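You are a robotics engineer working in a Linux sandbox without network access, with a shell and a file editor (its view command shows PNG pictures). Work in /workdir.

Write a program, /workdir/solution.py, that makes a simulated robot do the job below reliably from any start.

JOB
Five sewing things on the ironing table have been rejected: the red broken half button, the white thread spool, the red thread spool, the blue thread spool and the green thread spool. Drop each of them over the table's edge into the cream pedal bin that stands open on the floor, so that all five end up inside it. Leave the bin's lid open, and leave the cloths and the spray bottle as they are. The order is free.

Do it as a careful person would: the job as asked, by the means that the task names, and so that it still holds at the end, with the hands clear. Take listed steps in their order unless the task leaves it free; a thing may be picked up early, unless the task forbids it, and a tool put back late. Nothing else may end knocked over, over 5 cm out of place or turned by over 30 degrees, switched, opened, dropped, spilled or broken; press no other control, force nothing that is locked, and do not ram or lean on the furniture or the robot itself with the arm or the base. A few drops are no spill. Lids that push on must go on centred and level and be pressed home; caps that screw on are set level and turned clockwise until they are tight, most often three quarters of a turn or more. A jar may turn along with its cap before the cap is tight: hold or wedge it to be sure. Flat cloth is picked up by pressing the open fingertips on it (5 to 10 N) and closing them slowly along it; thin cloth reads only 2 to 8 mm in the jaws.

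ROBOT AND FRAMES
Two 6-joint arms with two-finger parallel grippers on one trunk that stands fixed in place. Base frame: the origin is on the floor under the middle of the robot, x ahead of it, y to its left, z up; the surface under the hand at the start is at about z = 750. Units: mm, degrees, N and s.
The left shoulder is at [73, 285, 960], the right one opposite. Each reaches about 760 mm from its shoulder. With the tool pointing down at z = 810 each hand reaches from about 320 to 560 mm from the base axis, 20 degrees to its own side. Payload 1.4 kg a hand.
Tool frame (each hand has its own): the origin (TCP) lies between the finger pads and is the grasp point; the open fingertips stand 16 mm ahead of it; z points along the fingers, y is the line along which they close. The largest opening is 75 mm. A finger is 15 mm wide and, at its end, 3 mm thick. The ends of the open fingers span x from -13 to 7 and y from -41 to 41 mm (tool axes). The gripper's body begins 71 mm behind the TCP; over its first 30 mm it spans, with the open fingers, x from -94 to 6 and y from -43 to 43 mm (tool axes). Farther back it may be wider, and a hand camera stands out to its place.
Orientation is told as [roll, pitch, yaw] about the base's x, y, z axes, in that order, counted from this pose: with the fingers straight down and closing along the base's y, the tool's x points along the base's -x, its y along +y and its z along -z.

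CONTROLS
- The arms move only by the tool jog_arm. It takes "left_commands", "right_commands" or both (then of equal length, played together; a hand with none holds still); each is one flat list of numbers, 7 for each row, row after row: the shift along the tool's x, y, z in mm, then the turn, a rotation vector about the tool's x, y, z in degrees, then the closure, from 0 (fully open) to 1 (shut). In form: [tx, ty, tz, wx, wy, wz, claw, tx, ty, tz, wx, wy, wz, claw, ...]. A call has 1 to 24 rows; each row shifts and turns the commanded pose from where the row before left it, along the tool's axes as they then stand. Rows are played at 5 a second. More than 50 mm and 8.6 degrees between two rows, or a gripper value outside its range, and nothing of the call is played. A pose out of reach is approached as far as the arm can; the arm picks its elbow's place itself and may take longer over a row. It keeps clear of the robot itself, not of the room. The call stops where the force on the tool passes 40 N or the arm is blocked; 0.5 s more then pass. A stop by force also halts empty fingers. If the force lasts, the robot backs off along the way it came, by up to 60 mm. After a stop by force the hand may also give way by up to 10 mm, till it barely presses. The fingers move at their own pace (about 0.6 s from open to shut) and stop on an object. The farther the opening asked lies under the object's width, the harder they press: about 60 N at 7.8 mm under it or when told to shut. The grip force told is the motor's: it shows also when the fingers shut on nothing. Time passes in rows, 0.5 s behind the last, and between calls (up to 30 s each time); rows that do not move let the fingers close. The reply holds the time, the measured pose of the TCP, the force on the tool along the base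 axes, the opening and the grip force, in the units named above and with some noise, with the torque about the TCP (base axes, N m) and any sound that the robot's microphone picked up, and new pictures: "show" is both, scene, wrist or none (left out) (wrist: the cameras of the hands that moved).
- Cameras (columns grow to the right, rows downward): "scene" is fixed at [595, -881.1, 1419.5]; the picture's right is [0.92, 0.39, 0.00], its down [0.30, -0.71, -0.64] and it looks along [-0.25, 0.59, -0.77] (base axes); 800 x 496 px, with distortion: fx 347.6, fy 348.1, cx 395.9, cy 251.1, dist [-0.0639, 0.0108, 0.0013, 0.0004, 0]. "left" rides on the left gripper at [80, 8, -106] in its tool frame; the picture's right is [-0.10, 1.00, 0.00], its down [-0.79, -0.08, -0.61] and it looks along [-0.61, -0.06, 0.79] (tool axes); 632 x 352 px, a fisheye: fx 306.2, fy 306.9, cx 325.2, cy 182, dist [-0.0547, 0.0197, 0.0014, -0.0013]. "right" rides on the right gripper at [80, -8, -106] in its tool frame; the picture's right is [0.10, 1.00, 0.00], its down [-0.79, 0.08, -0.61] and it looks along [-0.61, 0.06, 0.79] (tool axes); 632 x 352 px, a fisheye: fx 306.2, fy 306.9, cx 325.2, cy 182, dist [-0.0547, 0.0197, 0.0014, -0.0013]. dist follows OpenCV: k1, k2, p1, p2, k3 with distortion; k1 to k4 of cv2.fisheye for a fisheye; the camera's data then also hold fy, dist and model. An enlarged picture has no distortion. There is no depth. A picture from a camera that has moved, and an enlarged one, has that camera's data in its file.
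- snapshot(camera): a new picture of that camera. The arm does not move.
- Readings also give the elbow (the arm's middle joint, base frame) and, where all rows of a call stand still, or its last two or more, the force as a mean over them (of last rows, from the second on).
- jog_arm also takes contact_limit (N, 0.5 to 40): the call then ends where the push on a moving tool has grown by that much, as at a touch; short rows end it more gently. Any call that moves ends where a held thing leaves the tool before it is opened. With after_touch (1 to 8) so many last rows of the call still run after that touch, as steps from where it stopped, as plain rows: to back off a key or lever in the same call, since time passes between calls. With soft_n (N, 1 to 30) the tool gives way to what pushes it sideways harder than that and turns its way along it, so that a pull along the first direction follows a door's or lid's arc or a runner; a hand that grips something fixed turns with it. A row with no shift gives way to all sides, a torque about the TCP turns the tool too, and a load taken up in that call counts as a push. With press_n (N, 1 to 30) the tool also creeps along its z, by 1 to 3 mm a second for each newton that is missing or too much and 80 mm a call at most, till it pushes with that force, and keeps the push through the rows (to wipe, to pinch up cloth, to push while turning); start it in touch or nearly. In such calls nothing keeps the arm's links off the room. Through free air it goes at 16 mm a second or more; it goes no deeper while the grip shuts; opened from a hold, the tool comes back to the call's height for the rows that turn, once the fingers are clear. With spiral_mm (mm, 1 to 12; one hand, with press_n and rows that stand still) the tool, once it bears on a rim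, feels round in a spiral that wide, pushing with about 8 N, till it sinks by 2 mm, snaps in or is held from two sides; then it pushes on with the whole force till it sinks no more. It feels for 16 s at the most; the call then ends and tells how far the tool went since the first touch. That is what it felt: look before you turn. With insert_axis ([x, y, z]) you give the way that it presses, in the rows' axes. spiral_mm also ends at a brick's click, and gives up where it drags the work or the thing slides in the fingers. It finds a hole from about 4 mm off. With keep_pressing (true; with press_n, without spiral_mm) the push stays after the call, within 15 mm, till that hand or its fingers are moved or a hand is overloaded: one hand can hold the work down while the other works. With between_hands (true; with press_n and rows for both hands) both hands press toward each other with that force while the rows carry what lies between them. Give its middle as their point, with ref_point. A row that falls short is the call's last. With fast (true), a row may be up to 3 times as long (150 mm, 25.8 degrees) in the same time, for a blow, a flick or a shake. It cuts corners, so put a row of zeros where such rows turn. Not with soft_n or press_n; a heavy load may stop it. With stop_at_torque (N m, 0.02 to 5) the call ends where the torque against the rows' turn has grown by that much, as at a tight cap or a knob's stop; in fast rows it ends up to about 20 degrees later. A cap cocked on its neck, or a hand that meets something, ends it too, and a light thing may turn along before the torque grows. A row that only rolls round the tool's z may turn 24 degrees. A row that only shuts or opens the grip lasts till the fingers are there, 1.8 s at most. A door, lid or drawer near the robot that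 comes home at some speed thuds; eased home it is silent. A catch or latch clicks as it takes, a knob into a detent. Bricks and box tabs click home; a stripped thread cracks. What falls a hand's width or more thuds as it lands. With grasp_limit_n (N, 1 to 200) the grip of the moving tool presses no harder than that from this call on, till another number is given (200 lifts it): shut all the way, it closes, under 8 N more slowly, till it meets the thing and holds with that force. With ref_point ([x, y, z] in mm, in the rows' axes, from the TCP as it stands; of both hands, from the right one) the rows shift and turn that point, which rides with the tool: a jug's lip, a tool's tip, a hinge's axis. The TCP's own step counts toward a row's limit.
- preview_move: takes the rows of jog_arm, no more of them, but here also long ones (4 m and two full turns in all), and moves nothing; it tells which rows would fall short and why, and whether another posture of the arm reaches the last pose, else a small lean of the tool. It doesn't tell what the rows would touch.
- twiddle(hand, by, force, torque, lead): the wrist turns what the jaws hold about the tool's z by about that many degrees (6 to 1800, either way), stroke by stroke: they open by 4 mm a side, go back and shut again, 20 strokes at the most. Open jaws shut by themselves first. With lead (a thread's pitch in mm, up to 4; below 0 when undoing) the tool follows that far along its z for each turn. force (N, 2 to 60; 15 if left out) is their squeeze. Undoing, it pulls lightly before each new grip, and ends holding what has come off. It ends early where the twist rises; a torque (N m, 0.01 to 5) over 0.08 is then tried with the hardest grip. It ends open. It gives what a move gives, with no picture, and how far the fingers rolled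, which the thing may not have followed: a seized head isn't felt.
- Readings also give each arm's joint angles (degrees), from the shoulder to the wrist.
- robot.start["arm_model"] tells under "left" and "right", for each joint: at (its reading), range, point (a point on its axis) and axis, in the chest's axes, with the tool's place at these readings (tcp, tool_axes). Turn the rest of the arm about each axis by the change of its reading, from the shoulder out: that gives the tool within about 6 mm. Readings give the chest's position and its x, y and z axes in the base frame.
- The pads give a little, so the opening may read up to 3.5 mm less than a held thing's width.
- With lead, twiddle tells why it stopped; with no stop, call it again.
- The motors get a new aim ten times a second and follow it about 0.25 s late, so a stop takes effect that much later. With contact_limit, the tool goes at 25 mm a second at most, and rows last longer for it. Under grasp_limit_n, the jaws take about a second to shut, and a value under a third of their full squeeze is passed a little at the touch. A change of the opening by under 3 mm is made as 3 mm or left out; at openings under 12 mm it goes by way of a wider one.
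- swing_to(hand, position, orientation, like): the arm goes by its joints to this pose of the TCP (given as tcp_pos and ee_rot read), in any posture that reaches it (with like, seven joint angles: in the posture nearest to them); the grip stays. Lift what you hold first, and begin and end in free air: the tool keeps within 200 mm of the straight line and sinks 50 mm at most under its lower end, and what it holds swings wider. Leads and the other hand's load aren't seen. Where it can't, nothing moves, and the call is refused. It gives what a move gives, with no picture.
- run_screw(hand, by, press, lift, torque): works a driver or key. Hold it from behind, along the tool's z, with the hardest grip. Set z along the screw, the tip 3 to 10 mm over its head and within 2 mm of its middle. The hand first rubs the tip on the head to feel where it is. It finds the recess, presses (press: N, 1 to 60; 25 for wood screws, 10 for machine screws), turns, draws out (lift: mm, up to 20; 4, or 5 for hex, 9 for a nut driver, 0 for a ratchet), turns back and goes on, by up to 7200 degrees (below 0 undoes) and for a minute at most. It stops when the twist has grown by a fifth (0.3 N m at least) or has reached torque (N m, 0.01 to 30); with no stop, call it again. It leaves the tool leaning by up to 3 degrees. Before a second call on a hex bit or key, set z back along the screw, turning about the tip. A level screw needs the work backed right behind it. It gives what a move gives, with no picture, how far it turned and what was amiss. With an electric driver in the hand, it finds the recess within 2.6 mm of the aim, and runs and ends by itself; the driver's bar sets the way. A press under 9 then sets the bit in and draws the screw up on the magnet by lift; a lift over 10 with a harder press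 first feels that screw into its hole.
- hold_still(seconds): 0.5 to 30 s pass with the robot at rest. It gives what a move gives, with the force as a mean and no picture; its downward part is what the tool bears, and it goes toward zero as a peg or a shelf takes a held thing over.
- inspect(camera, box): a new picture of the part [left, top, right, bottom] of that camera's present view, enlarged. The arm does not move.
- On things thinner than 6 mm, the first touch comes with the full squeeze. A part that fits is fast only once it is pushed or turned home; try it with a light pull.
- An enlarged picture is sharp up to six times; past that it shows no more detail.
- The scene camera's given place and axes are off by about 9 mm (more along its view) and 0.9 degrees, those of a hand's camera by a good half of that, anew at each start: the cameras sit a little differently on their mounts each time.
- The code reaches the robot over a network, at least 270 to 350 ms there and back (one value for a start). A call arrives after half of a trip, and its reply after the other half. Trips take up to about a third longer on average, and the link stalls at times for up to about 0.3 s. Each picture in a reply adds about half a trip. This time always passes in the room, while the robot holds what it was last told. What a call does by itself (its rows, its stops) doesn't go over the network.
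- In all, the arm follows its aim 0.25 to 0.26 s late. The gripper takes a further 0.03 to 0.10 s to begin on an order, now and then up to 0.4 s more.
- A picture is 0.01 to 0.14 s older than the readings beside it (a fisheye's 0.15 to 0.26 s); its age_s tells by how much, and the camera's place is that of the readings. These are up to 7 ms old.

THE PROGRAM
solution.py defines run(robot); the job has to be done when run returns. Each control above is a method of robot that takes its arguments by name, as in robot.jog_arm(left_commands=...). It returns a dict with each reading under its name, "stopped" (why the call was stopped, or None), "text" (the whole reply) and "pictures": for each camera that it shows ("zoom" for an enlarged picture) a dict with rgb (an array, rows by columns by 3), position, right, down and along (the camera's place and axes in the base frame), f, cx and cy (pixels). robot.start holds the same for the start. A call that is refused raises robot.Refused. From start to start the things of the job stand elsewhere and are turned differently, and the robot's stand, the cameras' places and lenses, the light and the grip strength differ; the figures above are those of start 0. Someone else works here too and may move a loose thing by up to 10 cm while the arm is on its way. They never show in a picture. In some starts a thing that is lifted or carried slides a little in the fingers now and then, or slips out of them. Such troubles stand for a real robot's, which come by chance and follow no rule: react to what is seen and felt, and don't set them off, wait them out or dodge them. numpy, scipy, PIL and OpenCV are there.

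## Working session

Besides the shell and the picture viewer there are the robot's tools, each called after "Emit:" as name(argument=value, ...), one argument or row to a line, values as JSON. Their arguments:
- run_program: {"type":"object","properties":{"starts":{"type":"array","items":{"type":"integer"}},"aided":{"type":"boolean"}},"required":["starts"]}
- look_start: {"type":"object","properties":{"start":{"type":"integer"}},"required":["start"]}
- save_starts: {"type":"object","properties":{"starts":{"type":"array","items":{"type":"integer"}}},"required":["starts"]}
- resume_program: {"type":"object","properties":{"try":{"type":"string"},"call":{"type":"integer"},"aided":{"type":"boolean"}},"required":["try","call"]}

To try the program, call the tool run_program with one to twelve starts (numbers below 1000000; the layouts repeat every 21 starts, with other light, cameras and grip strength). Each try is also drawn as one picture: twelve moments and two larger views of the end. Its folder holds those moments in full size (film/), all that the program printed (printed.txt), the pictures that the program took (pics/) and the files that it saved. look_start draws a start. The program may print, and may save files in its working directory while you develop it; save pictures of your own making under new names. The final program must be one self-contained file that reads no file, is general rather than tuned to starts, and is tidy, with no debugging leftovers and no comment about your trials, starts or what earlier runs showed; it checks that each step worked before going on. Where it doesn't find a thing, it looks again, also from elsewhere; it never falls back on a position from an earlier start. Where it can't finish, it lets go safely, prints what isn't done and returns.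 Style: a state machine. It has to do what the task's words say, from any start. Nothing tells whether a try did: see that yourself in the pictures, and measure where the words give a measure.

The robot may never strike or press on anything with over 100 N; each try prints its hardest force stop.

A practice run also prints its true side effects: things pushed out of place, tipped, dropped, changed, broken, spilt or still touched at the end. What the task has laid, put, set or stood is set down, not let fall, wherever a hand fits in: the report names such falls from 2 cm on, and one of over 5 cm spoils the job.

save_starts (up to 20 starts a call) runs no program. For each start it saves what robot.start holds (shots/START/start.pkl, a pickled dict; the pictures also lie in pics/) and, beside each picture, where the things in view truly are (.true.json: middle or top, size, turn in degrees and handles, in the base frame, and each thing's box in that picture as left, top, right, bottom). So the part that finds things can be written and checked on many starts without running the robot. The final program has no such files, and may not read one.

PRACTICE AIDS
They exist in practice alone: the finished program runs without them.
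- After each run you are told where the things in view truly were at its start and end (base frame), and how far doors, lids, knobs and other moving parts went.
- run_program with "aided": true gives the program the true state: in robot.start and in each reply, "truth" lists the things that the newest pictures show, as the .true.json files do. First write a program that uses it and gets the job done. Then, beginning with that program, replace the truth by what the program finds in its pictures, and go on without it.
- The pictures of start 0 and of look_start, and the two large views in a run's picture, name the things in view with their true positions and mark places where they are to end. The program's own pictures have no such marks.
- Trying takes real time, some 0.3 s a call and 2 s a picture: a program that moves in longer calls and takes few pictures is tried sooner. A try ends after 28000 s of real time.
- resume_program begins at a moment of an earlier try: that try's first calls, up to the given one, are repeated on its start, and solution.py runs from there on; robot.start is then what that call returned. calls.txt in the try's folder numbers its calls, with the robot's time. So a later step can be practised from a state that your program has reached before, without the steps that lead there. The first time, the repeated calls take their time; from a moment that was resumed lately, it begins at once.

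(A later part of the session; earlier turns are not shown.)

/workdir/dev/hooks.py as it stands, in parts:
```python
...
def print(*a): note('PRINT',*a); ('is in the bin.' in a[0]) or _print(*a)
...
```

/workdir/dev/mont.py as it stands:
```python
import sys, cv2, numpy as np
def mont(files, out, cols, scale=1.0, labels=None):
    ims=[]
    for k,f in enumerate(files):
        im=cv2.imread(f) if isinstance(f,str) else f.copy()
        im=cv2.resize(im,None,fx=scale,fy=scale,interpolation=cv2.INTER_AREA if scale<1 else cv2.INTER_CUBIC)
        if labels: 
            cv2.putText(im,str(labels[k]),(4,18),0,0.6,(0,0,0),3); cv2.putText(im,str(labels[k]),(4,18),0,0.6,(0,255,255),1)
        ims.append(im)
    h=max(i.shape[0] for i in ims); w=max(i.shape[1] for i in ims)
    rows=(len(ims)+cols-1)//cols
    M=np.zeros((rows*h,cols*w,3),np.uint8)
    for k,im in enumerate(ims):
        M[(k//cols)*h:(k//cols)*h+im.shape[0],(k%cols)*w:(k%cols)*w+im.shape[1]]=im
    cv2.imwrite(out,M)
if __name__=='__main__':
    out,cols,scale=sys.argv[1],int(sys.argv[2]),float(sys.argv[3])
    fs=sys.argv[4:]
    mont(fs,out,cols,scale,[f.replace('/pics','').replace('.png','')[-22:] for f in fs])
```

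Emit:
run_program(
  starts=[146,147,148,149,150,151,152,154,157,166,187,200],
  aided=false,
)

```text
start 146: the program ran to its end; ended at 394 s after 149 calls; force stops 0; side effects: none; picture: runs/033_start146/film.png
truly, at the start (base frame, mm): thread spool middle [328.0, -226.0, 771.0], turned 87.0 degrees; pedal bin middle [282.0, -619.0, 172.0], turned 139.0 degrees; thread spool middle [346.0, -132.0, 771.0], turned -41.0 degrees; thread spool middle [465.0, -64.0, 771.0], turned -52.0 degrees; thread spool middle [269.0, -141.0, 771.0], turned -75.0 degrees; broken half button middle [414.0, -181.0, 752.0], turned -156.0 degrees; water spray bottle trigger middle [411.0, -432.0, 930.0], turned to -0.0 degrees (shut 0.0, open 20.0); water spray bottle middle [389.0, -410.0, 862.0], turned 135.0 degrees; yellow duster middle [470.0, -328.0, 753.0], its own corners [[474.0, -227.0, 753.0], [374.0, -322.0, 754.0], [465.0, -425.0, 753.0], [565.0, -330.0, 755.0]], 100% lying open; blue tray cloth middle [560.0, -438.0, 752.0], its own corners [[579.0, -324.0, 751.0], [571.0, -332.0, 752.0], [578.0, -333.0, 753.0], [583.0, -337.0, 753.0]], 26% lying open
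truly, at the end (base frame, mm): thread spool middle [334.0, -675.0, 38.0], turned 33.0 degrees; pedal bin middle [282.0, -619.0, 172.0], turned 139.0 degrees; thread spool middle [240.0, -680.0, 38.0], turned -5.0 degrees; thread spool middle [375.0, -605.0, 38.0], turned 28.0 degrees; thread spool middle [349.0, -628.0, 38.0], turned -38.0 degrees; broken half button middle [276.0, -608.0, 26.0], turned -151.0 degrees; water spray bottle trigger middle [411.0, -432.0, 930.0], turned to -0.0 degrees (shut 0.0, open 20.0); water spray bottle middle [389.0, -410.0, 862.0], turned 135.0 degrees; yellow duster middle [470.0, -328.0, 753.0], its own corners [[474.0, -227.0, 753.0], [374.0, -322.0, 754.0], [465.0, -425.0, 753.0], [565.0, -330.0, 755.0]], 100% lying open; blue tray cloth middle [560.0, -438.0, 752.0], its own corners [[579.0, -324.0, 751.0], [571.0, -332.0, 752.0], [578.0, -333.0, 753.0], [583.0, -337.0, 753.0]], 26% lying open
truly, parts that move: water spray bottle trigger turns from 0 (shut) to 20 (open) degrees: -0 at the start, -0 to -0 on the way, -0 at the end; pedal bin lid turns from 0 (shut) to 94 (open) degrees: 94 at the start, 94 to 94 on the way, 94 at the end; pedal turns from 0 (shut) to 6 (open) degrees: -0 at the start, -0 to -0 on the way, -0 at the end
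The blue thread spool is in the bin.
The green thread spool is in the bin.
The red thread spool is in the bin.
The white thread spool is in the bin.
The red half button is in the bin.
All five things are in the bin.

start 147: the program ran to its end; ended at 418 s after 154 calls; force stops 0; side effects: none; picture: runs/033_start147/film.png
truly, at the start (base frame, mm): thread spool middle [414.0, -182.0, 771.0], turned 175.0 degrees; pedal bin middle [293.0, -581.0, 172.0], turned 116.0 degrees; thread spool middle [518.0, 2.0, 771.0], turned -89.0 degrees; thread spool middle [430.0, -14.0, 771.0], turned -165.0 degrees; thread spool middle [291.0, -81.0, 771.0], turned 99.0 degrees; broken half button middle [440.0, -132.0, 752.0], turned -34.0 degrees; water spray bottle trigger middle [411.0, -432.0, 930.0], turned to -0.0 degrees (shut 0.0, open 20.0); water spray bottle middle [389.0, -410.0, 862.0], turned 135.0 degrees; yellow duster middle [470.0, -328.0, 753.0], its own corners [[473.0, -227.0, 753.0], [374.0, -322.0, 754.0], [465.0, -425.0, 753.0], [565.0, -330.0, 755.0]], 100% lying open; blue tray cloth middle [560.0, -438.0, 752.0], its own corners [[579.0, -324.0, 751.0], [571.0, -332.0, 752.0], [578.0, -333.0, 753.0], [583.0, -337.0, 753.0]], 26% lying open; handkerchief middle [672.0, -213.0, 751.0], its own corners [[676.0, -33.0, 751.0], [502.0, -194.0, 752.0], [664.0, -375.0, 752.0], [838.0, -214.0, 751.0]], 100% lying open
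truly, at the end (base frame, mm): thread spool middle [306.0, -678.0, 38.0], turned 94.0 degrees; pedal bin middle [293.0, -581.0, 172.0], turned 116.0 degrees; thread spool middle [247.0, -519.0, 38.0], turned -153.0 degrees; thread spool middle [312.0, -560.0, 38.0], turned 136.0 degrees; thread spool middle [348.0, -661.0, 45.0], turned -39.0 degrees; broken half button middle [292.0, -595.0, 26.0], turned -142.0 degrees; water spray bottle trigger middle [411.0, -432.0, 930.0], turned to -0.0 degrees (shut 0.0, open 20.0); water spray bottle middle [389.0, -410.0, 862.0], turned 135.0 degrees; yellow duster middle [470.0, -328.0, 753.0], its own corners [[473.0, -227.0, 753.0], [374.0, -322.0, 754.0], [465.0, -425.0, 753.0], [565.0, -330.0, 755.0]], 100% lying open; blue tray cloth middle [560.0, -438.0, 752.0], its own corners [[579.0, -324.0, 751.0], [571.0, -332.0, 752.0], [578.0, -333.0, 753.0], [583.0, -337.0, 753.0]], 26% lying open
truly, parts that move: water spray bottle trigger turns from 0 (shut) to 20 (open) degrees: -0 at the start, -0 to -0 on the way, -0 at the end; pedal bin lid turns from 0 (shut) to 94 (open) degrees: 94 at the start, 94 to 94 on the way, 94 at the end; pedal turns from 0 (shut) to 6 (open) degrees: -0 at the start, -0 to -0 on the way, -0 at the end
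The red thread spool is in the bin.
The blue thread spool is in the bin.
The green thread spool is in the bin.
The white thread spool is in the bin.
The red half button is in the bin.
All five things are in the bin.

start 148: the program ran to its end; ended at 435 s after 157 calls; force stops 0; side effects: none; picture: runs/033_start148/film.png
truly, at the start (base frame, mm): thread spool middle [381.0, -296.0, 771.0], turned 2.0 degrees; pedal bin middle [230.0, -646.0, 172.0], turned -128.0 degrees; thread spool middle [600.0, -47.0, 771.0], turned -7.0 degrees; thread spool middle [488.0, -113.0, 771.0], turned 53.0 degrees; thread spool middle [356.0, -96.0, 771.0], turned 70.0 degrees; broken half button middle [436.0, -160.0, 752.0], turned -48.0 degrees; water spray bottle trigger middle [446.0, -467.0, 930.0], turned to -0.0 degrees (shut 0.0, open 20.0); water spray bottle middle [424.0, -445.0, 862.0], turned 135.0 degrees; yellow duster middle [505.0, -363.0, 753.0], its own corners [[509.0, -263.0, 753.0], [409.0, -357.0, 754.0], [501.0, -460.0, 753.0], [600.0, -365.0, 755.0]], 100% lying open; blue tray cloth middle [596.0, -473.0, 752.0], its own corners [[615.0, -359.0, 751.0], [606.0, -368.0, 752.0], [613.0, -368.0, 753.0], [619.0, -372.0, 753.0]], 26% lying open
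truly, at the end (base frame, mm): thread spool middle [250.0, -711.0, 45.0], turned 167.0 degrees; pedal bin middle [230.0, -646.0, 172.0], turned -128.0 degrees; thread spool middle [302.0, -615.0, 38.0], turned -46.0 degrees; thread spool middle [300.0, -662.0, 45.0], turned -105.0 degrees; thread spool middle [189.0, -704.0, 38.0], turned 131.0 degrees; broken half button middle [233.0, -643.0, 26.0], turned 105.0 degrees; water spray bottle trigger middle [446.0, -467.0, 930.0], turned to -0.0 degrees (shut 0.0, open 20.0); water spray bottle middle [424.0, -445.0, 862.0], turned 135.0 degrees; yellow duster middle [505.0, -363.0, 753.0], its own corners [[509.0, -263.0, 753.0], [409.0, -357.0, 754.0], [501.0, -460.0, 753.0], [600.0, -365.0, 755.0]], 100% lying open
truly, parts that move: water spray bottle trigger turns from 0 (shut) to 20 (open) degrees: -0 at the start, -0 to -0 on the way, -0 at the end; pedal bin lid turns from 0 (shut) to 94 (open) degrees: 94 at the start, 94 to 94 on the way, 94 at the end; pedal turns from 0 (shut) to 6 (open) degrees: -0 at the start, -0 to -0 on the way, -0 at the end
The red thread spool is in the bin.
The green thread spool is in the bin.
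The blue thread spool is in the bin.
The white thread spool is in the bin.
The red half button is in the bin.
All five things are in the bin.

start 149: the program ran to its end; ended at 416 s after 148 calls; force stops 0; side effects: none; picture: runs/033_start149/film.png
truly, at the start (base frame, mm): thread spool middle [325.0, -269.0, 771.0], turned 156.0 degrees; pedal bin middle [281.0, -623.0, 172.0], turned -98.0 degrees; thread spool middle [390.0, -308.0, 771.0], turned 68.0 degrees; thread spool middle [399.0, -61.0, 771.0], turned 56.0 degrees; thread spool middle [267.0, -330.0, 771.0], turned 100.0 degrees; broken half button middle [395.0, -165.0, 752.0], turned -47.0 degrees; water spray bottle trigger middle [446.0, -467.0, 930.0], turned to -0.0 degrees (shut 0.0, open 20.0); water spray bottle middle [424.0, -445.0, 862.0], turned 135.0 degrees; yellow duster middle [505.0, -363.0, 753.0], its own corners [[509.0, -263.0, 753.0], [409.0, -358.0, 754.0], [500.0, -460.0, 753.0], [600.0, -365.0, 755.0]], 100% lying open; blue tray cloth middle [596.0, -474.0, 752.0], its own corners [[615.0, -359.0, 751.0], [606.0, -368.0, 752.0], [613.0, -368.0, 753.0], [619.0, -372.0, 753.0]], 26% lying open
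truly, at the end (base frame, mm): thread spool middle [347.0, -700.0, 45.0], turned -41.0 degrees; pedal bin middle [281.0, -623.0, 172.0], turned -98.0 degrees; thread spool middle [347.0, -629.0, 38.0], turned 43.0 degrees; thread spool middle [282.0, -707.0, 45.0], turned 76.0 degrees; thread spool middle [284.0, -689.0, 38.0], turned 65.0 degrees; broken half button middle [265.0, -618.0, 26.0], turned -109.0 degrees; water spray bottle trigger middle [446.0, -467.0, 930.0], turned to -0.0 degrees (shut 0.0, open 20.0); water spray bottle middle [424.0, -445.0, 862.0], turned 135.0 degrees; yellow duster middle [505.0, -363.0, 753.0], its own corners [[509.0, -263.0, 753.0], [409.0, -358.0, 754.0], [500.0, -460.0, 753.0], [600.0, -365.0, 755.0]], 100% lying open
truly, parts that move: water spray bottle trigger turns from 0 (shut) to 20 (open) degrees: -0 at the start, -0 to -0 on the way, -0 at the end; pedal bin lid turns from 0 (shut) to 94 (open) degrees: 94 at the start, 94 to 94 on the way, 94 at the end; pedal turns from 0 (shut) to 6 (open) degrees: -0 at the start, -0 to -0 on the way, -0 at the end
The blue thread spool is in the bin.
The white thread spool is in the bin.
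approach: the thing is not where it was seen
The green thread spool is in the bin.
The red thread spool is in the bin.
The red half button is in the bin.
All five things are in the bin.

start 150: the program ran to its end; ended at 416 s after 152 calls; force stops 0; side effects: none; picture: runs/033_start150/film.png
truly, at the start (base frame, mm): thread spool middle [245.0, -110.0, 771.0], turned -55.0 degrees; pedal bin middle [296.0, -477.0, 172.0], turned -81.0 degrees; thread spool middle [467.0, -114.0, 771.0], turned 95.0 degrees; thread spool middle [311.0, -71.0, 771.0], turned 28.0 degrees; thread spool middle [317.0, -197.0, 771.0], turned -73.0 degrees; broken half button middle [282.0, -16.0, 752.0], turned -79.0 degrees; water spray bottle trigger middle [411.0, -361.0, 930.0], turned to -0.0 degrees (shut 0.0, open 20.0); water spray bottle middle [389.0, -339.0, 862.0], turned 135.0 degrees; yellow duster middle [470.0, -257.0, 753.0], its own corners [[473.0, -157.0, 753.0], [374.0, -251.0, 754.0], [465.0, -354.0, 753.0], [565.0, -259.0, 755.0]], 100% lying open; blue tray cloth middle [560.0, -367.0, 752.0], its own corners [[579.0, -253.0, 751.0], [571.0, -262.0, 752.0], [578.0, -262.0, 753.0], [583.0, -266.0, 753.0]], 26% lying open
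truly, at the end (base frame, mm): thread spool middle [368.0, -532.0, 38.0], turned -116.0 degrees; pedal bin middle [296.0, -477.0, 172.0], turned -81.0 degrees; thread spool middle [387.0, -465.0, 38.0], turned -95.0 degrees; thread spool middle [371.0, -421.0, 38.0], turned -47.0 degrees; thread spool middle [328.0, -441.0, 45.0], turned 51.0 degrees; broken half button middle [283.0, -494.0, 26.0], turned -167.0 degrees; water spray bottle trigger middle [411.0, -361.0, 930.0], turned to -0.0 degrees (shut 0.0, open 20.0); water spray bottle middle [389.0, -339.0, 862.0], turned 135.0 degrees; yellow duster middle [470.0, -257.0, 753.0], its own corners [[473.0, -157.0, 753.0], [374.0, -251.0, 754.0], [465.0, -354.0, 753.0], [565.0, -259.0, 755.0]], 100% lying open; blue tray cloth middle [560.0, -367.0, 752.0], its own corners [[579.0, -253.0, 751.0], [571.0, -262.0, 752.0], [578.0, -262.0, 753.0], [583.0, -266.0, 753.0]], 26% lying open
truly, parts that move: water spray bottle trigger turns from 0 (shut) to 20 (open) degrees: -0 at the start, -0 to -0 on the way, -0 at the end; pedal bin lid turns from 0 (shut) to 94 (open) degrees: 94 at the start, 94 to 94 on the way, 94 at the end; pedal turns from 0 (shut) to 6 (open) degrees: -0 at the start, -0 to -0 on the way, -0 at the end
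The blue thread spool is in the bin.
approach: the thing is not where it was seen
The red thread spool is in the bin.
The white thread spool is in the bin.
The green thread spool is in the bin.
The red half button is in the bin.
All five things are in the bin.

start 151: the program ran to its end; ended at 407 s after 158 calls; force stops 0; side effects: none; picture: runs/033_start151/film.png
truly, at the start (base frame, mm): thread spool middle [449.0, -289.0, 771.0], turned -48.0 degrees; pedal bin middle [368.0, -523.0, 172.0], turned -140.0 degrees; thread spool middle [421.0, -240.0, 771.0], turned 58.0 degrees; thread spool middle [397.0, -126.0, 771.0], turned -10.0 degrees; thread spool middle [504.0, -162.0, 771.0], turned 179.0 degrees; broken half button middle [495.0, -109.0, 752.0], turned -40.0 degrees; water spray bottle trigger middle [481.0, -432.0, 930.0], turned to -0.0 degrees (shut 0.0, open 20.0); water spray bottle middle [460.0, -410.0, 862.0], turned 135.0 degrees; yellow duster middle [541.0, -328.0, 753.0], its own corners [[544.0, -227.0, 753.0], [445.0, -322.0, 754.0], [536.0, -425.0, 753.0], [636.0, -330.0, 755.0]], 100% lying open
truly, at the end (base frame, mm): thread spool middle [465.0, -507.0, 38.0], turned 9.0 degrees; pedal bin middle [368.0, -523.0, 172.0], turned -140.0 degrees; thread spool middle [289.0, -481.0, 45.0], turned 11.0 degrees; thread spool middle [433.0, -589.0, 38.0], turned -134.0 degrees; thread spool middle [378.0, -550.0, 45.0], turned 128.0 degrees; broken half button middle [361.0, -524.0, 26.0], turned 58.0 degrees; water spray bottle trigger middle [481.0, -432.0, 930.0], turned to -0.0 degrees (shut 0.0, open 20.0); water spray bottle middle [460.0, -410.0, 862.0], turned 135.0 degrees; yellow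 duster middle [541.0, -328.0, 753.0], its own corners [[544.0, -227.0, 753.0], [445.0, -322.0, 754.0], [536.0, -425.0, 753.0], [636.0, -330.0, 755.0]], 100% lying open
truly, parts that move: water spray bottle trigger turns from 0 (shut) to 20 (open) degrees: -0 at the start, -0 to -0 on the way, -0 at the end; pedal bin lid turns from 0 (shut) to 94 (open) degrees: 94 at the start, 94 to 94 on the way, 94 at the end; pedal turns from 0 (shut) to 6 (open) degrees: -0 at the start, -0 to -0 on the way, -0 at the end
approach: the thing is not where it was seen
The blue thread spool is in the bin.
The green thread spool is in the bin.
The white thread spool is in the bin.
The red thread spool is in the bin.
The red half button is in the bin.
All five things are in the bin.

start 152: the program ran to its end; ended at 424 s after 150 calls; force stops 0; side effects: none; picture: runs/033_start152/film.png
truly, at the start (base frame, mm): thread spool middle [426.0, -229.0, 771.0], turned -120.0 degrees; pedal bin middle [281.0, -614.0, 172.0], turned 43.0 degrees; thread spool middle [496.0, -91.0, 771.0], turned -144.0 degrees; thread spool middle [278.0, -148.0, 771.0], turned -159.0 degrees; thread spool middle [296.0, -276.0, 771.0], turned -103.0 degrees; broken half button middle [409.0, -18.0, 752.0], turned 112.0 degrees; water spray bottle trigger middle [411.0, -432.0, 930.0], turned to -0.0 degrees (shut 0.0, open 20.0); water spray bottle middle [389.0, -410.0, 862.0], turned 135.0 degrees; yellow duster middle [470.0, -328.0, 753.0], its own corners [[473.0, -227.0, 753.0], [374.0, -322.0, 754.0], [465.0, -425.0, 753.0], [565.0, -330.0, 755.0]], 100% lying open; blue tray cloth middle [560.0, -438.0, 752.0], its own corners [[579.0, -324.0, 751.0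], [571.0, -332.0, 752.0], [578.0, -333.0, 753.0], [583.0, -337.0, 753.0]], 26% lying open
truly, at the end (base frame, mm): thread spool middle [334.0, -607.0, 38.0], turned -72.0 degrees; pedal bin middle [281.0, -614.0, 172.0], turned 43.0 degrees; thread spool middle [379.0, -594.0, 45.0], turned 6.0 degrees; thread spool middle [235.0, -706.0, 45.0], turned -139.0 degrees; thread spool middle [266.0, -697.0, 45.0], turned -169.0 degrees; broken half button middle [279.0, -624.0, 26.0], turned -41.0 degrees; water spray bottle trigger middle [411.0, -432.0, 930.0], turned to -0.0 degrees (shut 0.0, open 20.0); water spray bottle middle [389.0, -410.0, 862.0], turned 135.0 degrees; yellow duster middle [470.0, -328.0, 753.0], its own corners [[473.0, -227.0, 753.0], [374.0, -322.0, 754.0], [465.0, -425.0, 753.0], [565.0, -330.0, 755.0]], 100% lying open; blue tray cloth middle [560.0, -438.0, 752.0], its own corners [[579.0, -324.0, 751.0], [571.0, -332.0, 752.0], [578.0, -333.0, 753.0], [583.0, -337.0, 753.0]], 26% lying open
truly, parts that move: water spray bottle trigger turns from 0 (shut) to 20 (open) degrees: -0 at the start, -0 to -0 on the way, -0 at the end; pedal bin lid turns from 0 (shut) to 94 (open) degrees: 94 at the start, 94 to 94 on the way, 94 at the end; pedal turns from 0 (shut) to 6 (open) degrees: -0 at the start, -0 to -0 on the way, -0 at the end
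approach: the thing is not where it was seen
The red thread spool is in the bin.
The blue thread spool is in the bin.
The white thread spool is in the bin.
The green thread spool is in the bin.
The red half button is in the bin.
All five things are in the bin.

start 154: the program ran to its end; ended at 423 s after 160 calls; force stops 0; side effects: none; picture: runs/033_start154/film.png
truly, at the start (base frame, mm): thread spool middle [317.0, -337.0, 771.0], turned 63.0 degrees; pedal bin middle [277.0, -669.0, 172.0], turned 58.0 degrees; thread spool middle [341.0, -262.0, 771.0], turned 74.0 degrees; thread spool middle [305.0, -156.0, 771.0], turned -75.0 degrees; thread spool middle [327.0, -391.0, 771.0], turned -133.0 degrees; broken half button middle [329.0, -94.0, 752.0], turned 45.0 degrees; water spray bottle trigger middle [411.0, -503.0, 930.0], turned to -0.0 degrees (shut 0.0, open 20.0); water spray bottle middle [389.0, -481.0, 862.0], turned 135.0 degrees; yellow duster middle [470.0, -399.0, 753.0], its own corners [[473.0, -298.0, 753.0], [374.0, -393.0, 754.0], [465.0, -496.0, 753.0], [565.0, -401.0, 755.0]], 100% lying open; blue tray cloth middle [560.0, -509.0, 752.0], its own corners [[579.0, -394.0, 751.0], [571.0, -403.0, 752.0], [578.0, -403.0, 753.0], [583.0, -407.0, 753.0]], 26% lying open
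truly, at the end (base frame, mm): thread spool middle [350.0, -641.0, 47.0], turned 173.0 degrees; pedal bin middle [277.0, -669.0, 172.0], turned 58.0 degrees; thread spool middle [363.0, -629.0, 38.0], turned -153.0 degrees; thread spool middle [364.0, -699.0, 45.0], turned -60.0 degrees; thread spool middle [331.0, -586.0, 45.0], turned 84.0 degrees; broken half button middle [273.0, -656.0, 26.0], turned 121.0 degrees; water spray bottle trigger middle [411.0, -503.0, 930.0], turned to -0.0 degrees (shut 0.0, open 20.0); water spray bottle middle [389.0, -481.0, 862.0], turned 135.0 degrees; yellow duster middle [470.0, -399.0, 753.0], its own corners [[473.0, -298.0, 753.0], [374.0, -393.0, 754.0], [465.0, -496.0, 753.0], [565.0, -401.0, 755.0]], 100% lying open; blue tray cloth middle [560.0, -509.0, 752.0], its own corners [[579.0, -394.0, 751.0], [571.0, -403.0, 752.0], [578.0, -403.0, 753.0], [583.0, -407.0, 753.0]], 26% lying open
truly, parts that move: water spray bottle trigger turns from 0 (shut) to 20 (open) degrees: -0 at the start, -0 to -0 on the way, -0 at the end; pedal bin lid turns from 0 (shut) to 94 (open) degrees: 94 at the start, 94 to 94 on the way, 94 at the end; pedal turns from 0 (shut) to 6 (open) degrees: -0 at the start, -0 to -0 on the way, -0 at the end
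The blue thread spool is in the bin.
The red thread spool is in the bin.
The white thread spool is in the bin.
The green thread spool is in the bin.
The red half button is in the bin.
All five things are in the bin.

start 157: the program ran to its end; ended at 478 s after 190 calls; force stops 0; side effects: none; picture: runs/033_start157/film.png
truly, at the start (base frame, mm): thread spool middle [283.0, -255.0, 771.0], turned 115.0 degrees; pedal bin middle [278.0, -585.0, 172.0], turned -55.0 degrees; thread spool middle [479.0, -56.0, 771.0], turned 7.0 degrees; thread spool middle [292.0, -70.0, 771.0], turned -66.0 degrees; thread spool middle [263.0, -126.0, 771.0], turned -101.0 degrees; broken half button middle [361.0, -57.0, 752.0], turned 58.0 degrees; water spray bottle trigger middle [411.0, -432.0, 930.0], turned to -0.0 degrees (shut 0.0, open 20.0); water spray bottle middle [389.0, -410.0, 862.0], turned 135.0 degrees; yellow duster middle [470.0, -328.0, 753.0], its own corners [[474.0, -227.0, 753.0], [374.0, -322.0, 754.0], [465.0, -425.0, 753.0], [565.0, -330.0, 755.0]], 100% lying open; blue tray cloth middle [560.0, -438.0, 752.0], its own corners [[579.0, -324.0, 751.0], [571.0, -332.0, 752.0], [578.0, -333.0, 753.0], [583.0, -337.0, 753.0]], 26% lying open
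truly, at the end (base frame, mm): thread spool middle [333.0, -634.0, 45.0], turned 10.0 degrees; pedal bin middle [278.0, -585.0, 172.0], turned -55.0 degrees; thread spool middle [273.0, -498.0, 38.0], turned 17.0 degrees; thread spool middle [360.0, -645.0, 45.0], turned -162.0 degrees; thread spool middle [366.0, -597.0, 38.0], turned 33.0 degrees; broken half button middle [307.0, -591.0, 26.0], turned 51.0 degrees; water spray bottle trigger middle [411.0, -432.0, 930.0], turned to -0.0 degrees (shut 0.0, open 20.0); water spray bottle middle [389.0, -410.0, 862.0], turned 135.0 degrees; yellow duster middle [470.0, -328.0, 753.0], its own corners [[474.0, -227.0, 753.0], [374.0, -322.0, 754.0], [465.0, -425.0, 753.0], [565.0, -330.0, 755.0]], 100% lying open; blue tray cloth middle [560.0, -438.0, 752.0], its own corners [[579.0, -324.0, 751.0], [571.0, -332.0, 752.0], [578.0, -333.0, 753.0], [583.0, -337.0, 753.0]], 26% lying open
truly, parts that move: water spray bottle trigger turns from 0 (shut) to 20 (open) degrees: -0 at the start, -0 to -0 on the way, -0 at the end; pedal bin lid turns from 0 (shut) to 94 (open) degrees: 94 at the start, 94 to 94 on the way, 94 at the end; pedal turns from 0 (shut) to 6 (open) degrees: -0 at the start, -0 to -0 on the way, -0 at the end
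The red thread spool is in the bin.
The blue thread spool is in the bin.
The green thread spool is in the bin.
The white thread spool is in the bin.
straddle_button: the red half button is not between the fingers
The red half button is in the bin.
All five things are in the bin.

start 166: the program ran to its end; ended at 421 s after 162 calls; force stops 0; side effects: none; picture: runs/033_start166/film.png
truly, at the start (base frame, mm): thread spool middle [465.0, 18.0, 771.0], turned -124.0 degrees; pedal bin middle [583.0, -255.0, 172.0], turned -103.0 degrees; thread spool middle [386.0, 163.0, 771.0], turned 162.0 degrees; thread spool middle [285.0, 150.0, 771.0], turned 115.0 degrees; thread spool middle [383.0, 6.0, 771.0], turned -130.0 degrees; broken half button middle [378.0, 190.0, 752.0], turned 168.0 degrees; water spray bottle middle [565.0, -115.0, 862.0], turned 180.0 degrees; water spray bottle trigger middle [596.0, -115.0, 930.0], turned to -0.0 degrees (shut 0.0, open 20.0); yellow duster middle [564.0, 0.0, 753.0], its own corners [[496.0, 74.0, 753.0], [492.0, -64.0, 754.0], [629.0, -72.0, 753.0], [633.0, 66.0, 755.0]], 100% lying open; handkerchief middle [626.0, 224.0, 751.0], its own corners [[501.0, 355.0, 751.0], [492.0, 117.0, 752.0], [735.0, 104.0, 752.0], [744.0, 341.0, 751.0]], 100% lying open
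truly, at the end (base frame, mm): thread spool middle [587.0, -252.0, 38.0], turned -78.0 degrees; pedal bin middle [583.0, -255.0, 172.0], turned -103.0 degrees; thread spool middle [652.0, -325.0, 38.0], turned -41.0 degrees; thread spool middle [494.0, -277.0, 38.0], turned 104.0 degrees; thread spool middle [668.0, -223.0, 38.0], turned 103.0 degrees; broken half button middle [554.0, -244.0, 26.0], turned 58.0 degrees
truly, parts that move: water spray bottle trigger turns from 0 (shut) to 20 (open) degrees: -0 at the start, -0 to -0 on the way, -0 at the end; pedal bin lid turns from 0 (shut) to 94 (open) degrees: 94 at the start, 94 to 94 on the way, 94 at the end; pedal turns from 0 (shut) to 6 (open) degrees: -0 at the start, -0 to -0 on the way, -0 at the end
The blue thread spool is in the bin.
The red thread spool is in the bin.
The green thread spool is in the bin.
The white thread spool is in the bin.
The red half button is in the bin.
All five things are in the bin.

start 187: the program ran to its end; ended at 416 s after 153 calls; force stops 0; side effects: none; picture: runs/033_start187/film.png
truly, at the start (base frame, mm): thread spool middle [465.0, 18.0, 771.0], turned -124.0 degrees; pedal bin middle [583.0, -255.0, 172.0], turned -103.0 degrees; thread spool middle [386.0, 163.0, 771.0], turned 162.0 degrees; thread spool middle [285.0, 150.0, 771.0], turned 115.0 degrees; thread spool middle [383.0, 6.0, 771.0], turned -130.0 degrees; broken half button middle [378.0, 190.0, 752.0], turned 168.0 degrees; water spray bottle middle [565.0, -115.0, 862.0], turned 180.0 degrees; water spray bottle trigger middle [596.0, -115.0, 930.0], turned to -0.0 degrees (shut 0.0, open 20.0); yellow duster middle [564.0, 0.0, 753.0], its own corners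 [[496.0, 74.0, 753.0], [492.0, -64.0, 754.0], [629.0, -72.0, 753.0], [633.0, 66.0, 755.0]], 100% lying open; handkerchief middle [626.0, 224.0, 751.0], its own corners [[501.0, 355.0, 751.0], [492.0, 117.0, 752.0], [735.0, 104.0, 752.0], [744.0, 341.0, 751.0]], 100% lying open; blue tray cloth middle [706.0, -14.0, 752.0], its own corners [[638.0, 81.0, 751.0], [639.0, 68.0, 752.0], [644.0, 73.0, 753.0], [651.0, 74.0, 753.0]], 26% lying open
truly, at the end (base frame, mm): thread spool middle [560.0, -258.0, 45.0], turned -158.0 degrees; pedal bin middle [583.0, -255.0, 172.0], turned -103.0 degrees; thread spool middle [483.0, -268.0, 45.0], turned 59.0 degrees; thread spool middle [606.0, -251.0, 45.0], turned 55.0 degrees; thread spool middle [511.0, -266.0, 45.0], turned 177.0 degrees; broken half button middle [538.0, -248.0, 26.0], turned 111.0 degrees
truly, parts that move: water spray bottle trigger turns from 0 (shut) to 20 (open) degrees: -0 at the start, -0 to -0 on the way, -0 at the end; pedal bin lid turns from 0 (shut) to 94 (open) degrees: 94 at the start, 94 to 94 on the way, 94 at the end
The blue thread spool is in the bin.
The red thread spool is in the bin.
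The green thread spool is in the bin.
The white thread spool is in the bin.
The red half button is in the bin.
All five things are in the bin.

start 200: the program ran to its end; ended at 400 s after 148 calls; force stops 0; side effects: none; picture: runs/033_start200/film.png
truly, at the start (base frame, mm): thread spool middle [337.0, -282.0, 771.0], turned 166.0 degrees; pedal bin middle [276.0, -540.0, 172.0], turned 70.0 degrees; thread spool middle [375.0, -190.0, 771.0], turned -62.0 degrees; thread spool middle [265.0, -293.0, 771.0], turned -45.0 degrees; thread spool middle [221.0, -230.0, 771.0], turned -170.0 degrees; broken half button middle [248.0, -154.0, 752.0], turned 27.0 degrees; water spray bottle trigger middle [411.0, -432.0, 930.0], turned to -0.0 degrees (shut 0.0, open 20.0); water spray bottle middle [389.0, -410.0, 862.0], turned 135.0 degrees; yellow duster middle [470.0, -328.0, 753.0], its own corners [[473.0, -227.0, 753.0], [374.0, -322.0, 754.0], [465.0, -425.0, 753.0], [565.0, -330.0, 755.0]], 100% lying open; blue tray cloth middle [560.0, -438.0, 752.0], its own corners [[579.0, -324.0, 751.0], [571.0, -332.0, 752.0], [578.0, -333.0, 753.0], [583.0, -337.0, 753.0]], 26% lying open
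truly, at the end (base frame, mm): thread spool middle [332.0, -465.0, 38.0], turned -93.0 degrees; pedal bin middle [276.0, -540.0, 172.0], turned 70.0 degrees; thread spool middle [225.0, -622.0, 38.0], turned -114.0 degrees; thread spool middle [294.0, -462.0, 38.0], turned 4.0 degrees; thread spool middle [310.0, -627.0, 38.0], turned 13.0 degrees; broken half button middle [287.0, -547.0, 26.0], turned 11.0 degrees; water spray bottle trigger middle [411.0, -432.0, 930.0], turned to -0.0 degrees (shut 0.0, open 20.0); water spray bottle middle [389.0, -410.0, 862.0], turned 135.0 degrees; yellow duster middle [470.0, -328.0, 753.0], its own corners [[473.0, -227.0, 753.0], [374.0, -322.0, 754.0], [465.0, -425.0, 753.0], [565.0, -330.0, 755.0]], 100% lying open; blue tray cloth middle [560.0, -438.0, 752.0], its own corners [[579.0, -324.0, 751.0], [571.0, -332.0, 752.0], [578.0, -333.0, 753.0], [583.0, -337.0, 753.0]], 26% lying open
truly, parts that move: water spray bottle trigger turns from 0 (shut) to 20 (open) degrees: -0 at the start, -0 to -0 on the way, -0 at the end; pedal bin lid turns from 0 (shut) to 94 (open) degrees: 94 at the start, 94 to 94 on the way, 94 at the end; pedal turns from 0 (shut) to 6 (open) degrees: -0 at the start, -0 to -0 on the way, -0 at the end
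The green thread spool is in the bin.
The red thread spool is in the bin.
The blue thread spool is in the bin.
The white thread spool is in the bin.
The red half button is in the bin.
All five things are in the bin.
```

```bash
cd /workdir; cmp solution.py dev/final_v5.py && cmp solution.py runs/033_start157/solution.py && echo "solution.py is the tested file"; python - <<'E'
import numpy as np
D={146:((282,-619),[(334,-675),(240,-680),(375,-605),(349,-628),(276,-608)]),
147:((293,-581),[(306,-678),(247,-519),(312,-560),(348,-661),(292,-595)]),
148:((230,-646),[(250,-711),(302,-615),(300,-662),(189,-704),(233,-643)]),
149:((281,-623),[(347,-700),(347,-629),(282,-707),(284,-689),(265,-618)]),
150:((296,-477),[(368,-532),(387,-465),(371,-421),(328,-441),(283,-494)]),
151:((368,-523),[(465,-507),(289,-481),(433,-589),(378,-550),(361,-524)]),
152:((281,-614),[(334,-607),(379,-594),(235,-706),(266,-697),(279,-624)]),
154:((277,-669),[(350,-641),(363,-629),(364,-699),(331,-586),(273,-656)]),
157:((278,-585),[(333,-634),(273,-498),(360,-645),(366,-597),(307,-591)]),
166:((583,-255),[(587,-252),(652,-325),(494,-277),(668,-223),(554,-244)]),
187:((583,-255),[(560,-258),(483,-268),(606,-251),(511,-266),(538,-248)]),
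200:((276,-540),[(332,-465),(225,-622),(294,-462),(310,-627),(287,-547)])}
print({k:int(np.hypot(*(np.array(p)-b).T).max()) for k,(b,p) in D.items()})
E
cd dev; python - <<'E'
import glob,cv2,os
from mont import mont
F=sorted(glob.glob('/workdir/runs/033_start157/pics/*_zoom.png'))
mont([cv2.resize(cv2.imread(f),(260,260)) for f in F],'/workdir/view/z157.png',6,1,[os.path.basename(f)[:3] for f in F])
R=sorted(glob.glob('/workdir/runs/033_start*'))
mont([cv2.resize(cv2.imread(r+'/film.png')[600:,:640],(400,250)) for r in R],'/workdir/view/ends033.png',4,1,[r[-3:] for r in R])
E
```

```text
solution.py is the tested file
{146: 94, 147: 97, 148: 78, 149: 101, 150: 93, 151: 98, 152: 102, 154: 99, 157: 101, 166: 98, 187: 100, 200: 96}
```

View /workdir/view/z157.png

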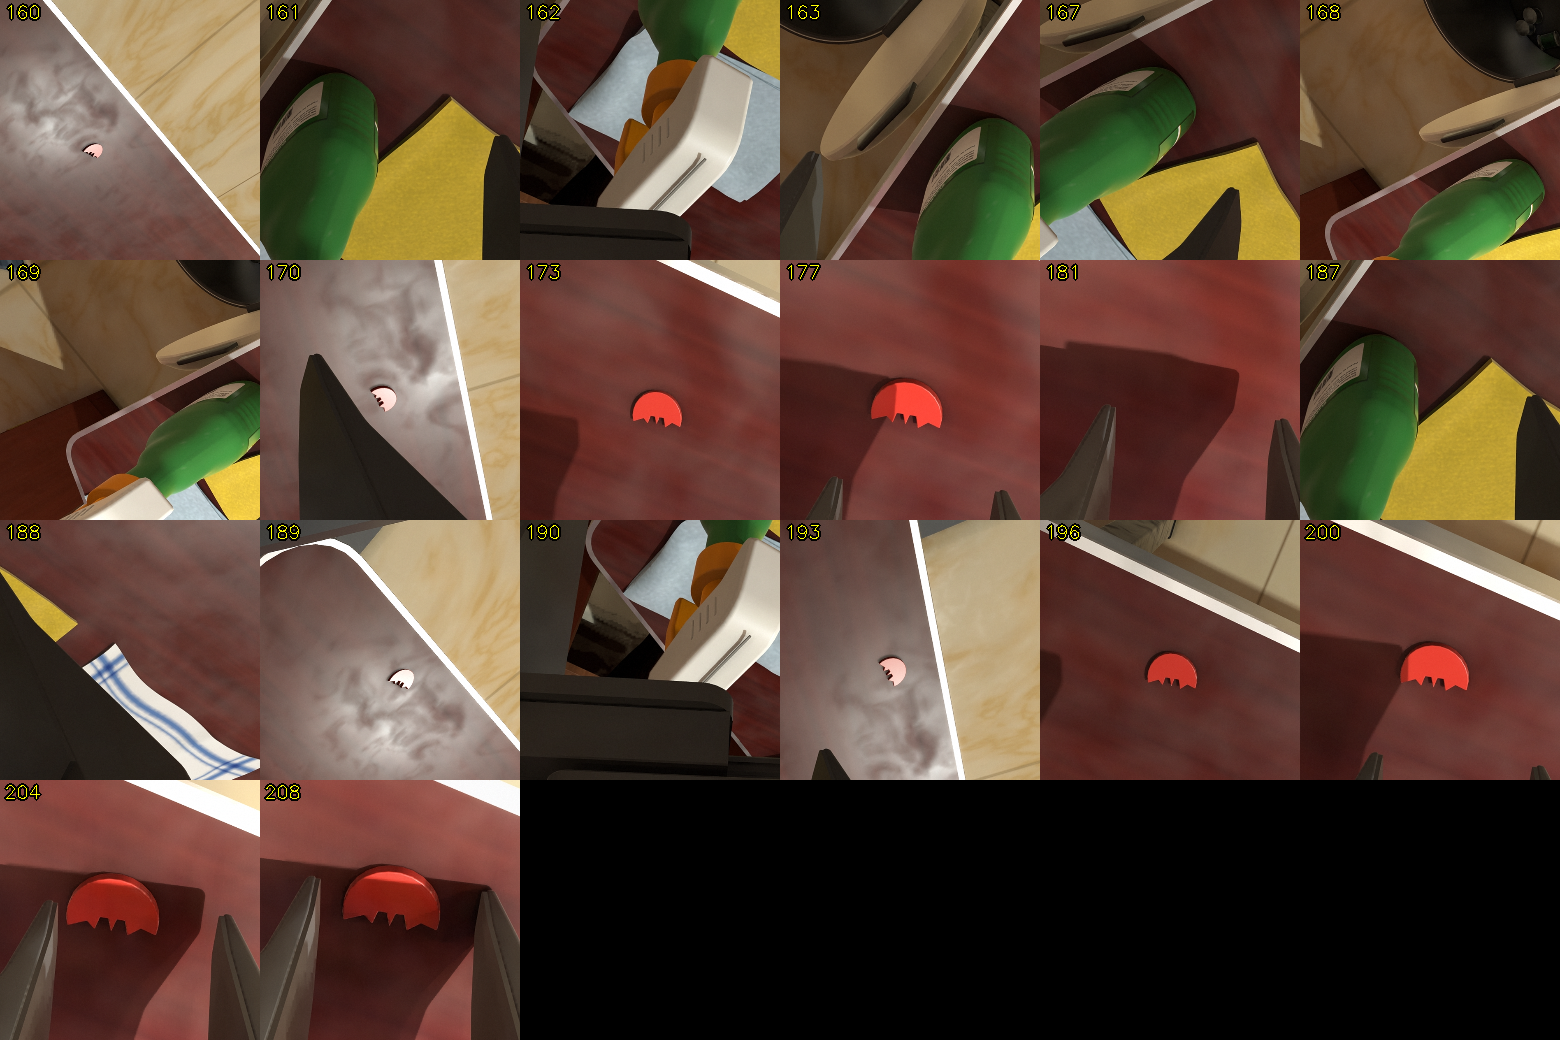

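View /workdir/view/ends033.png

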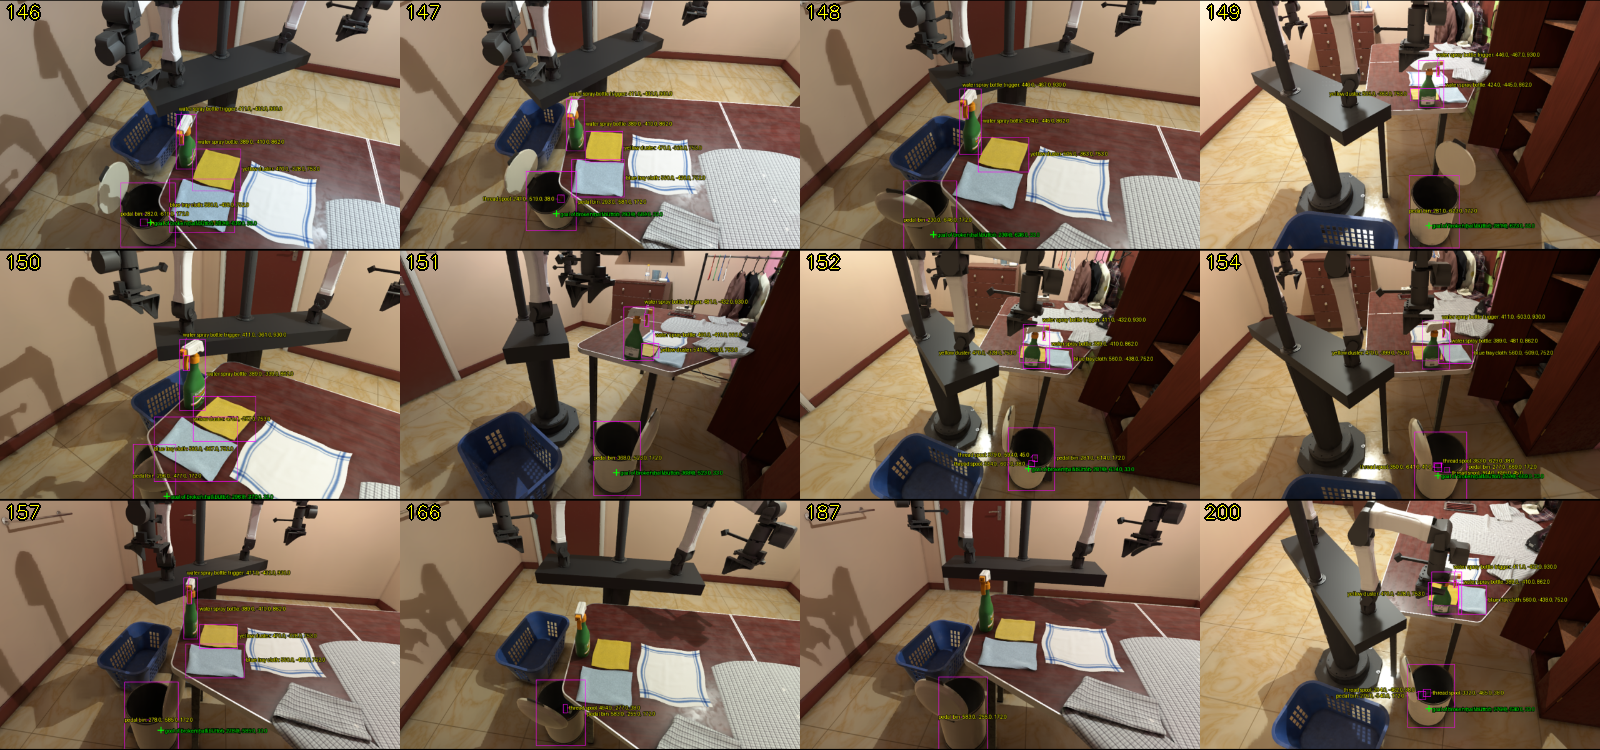

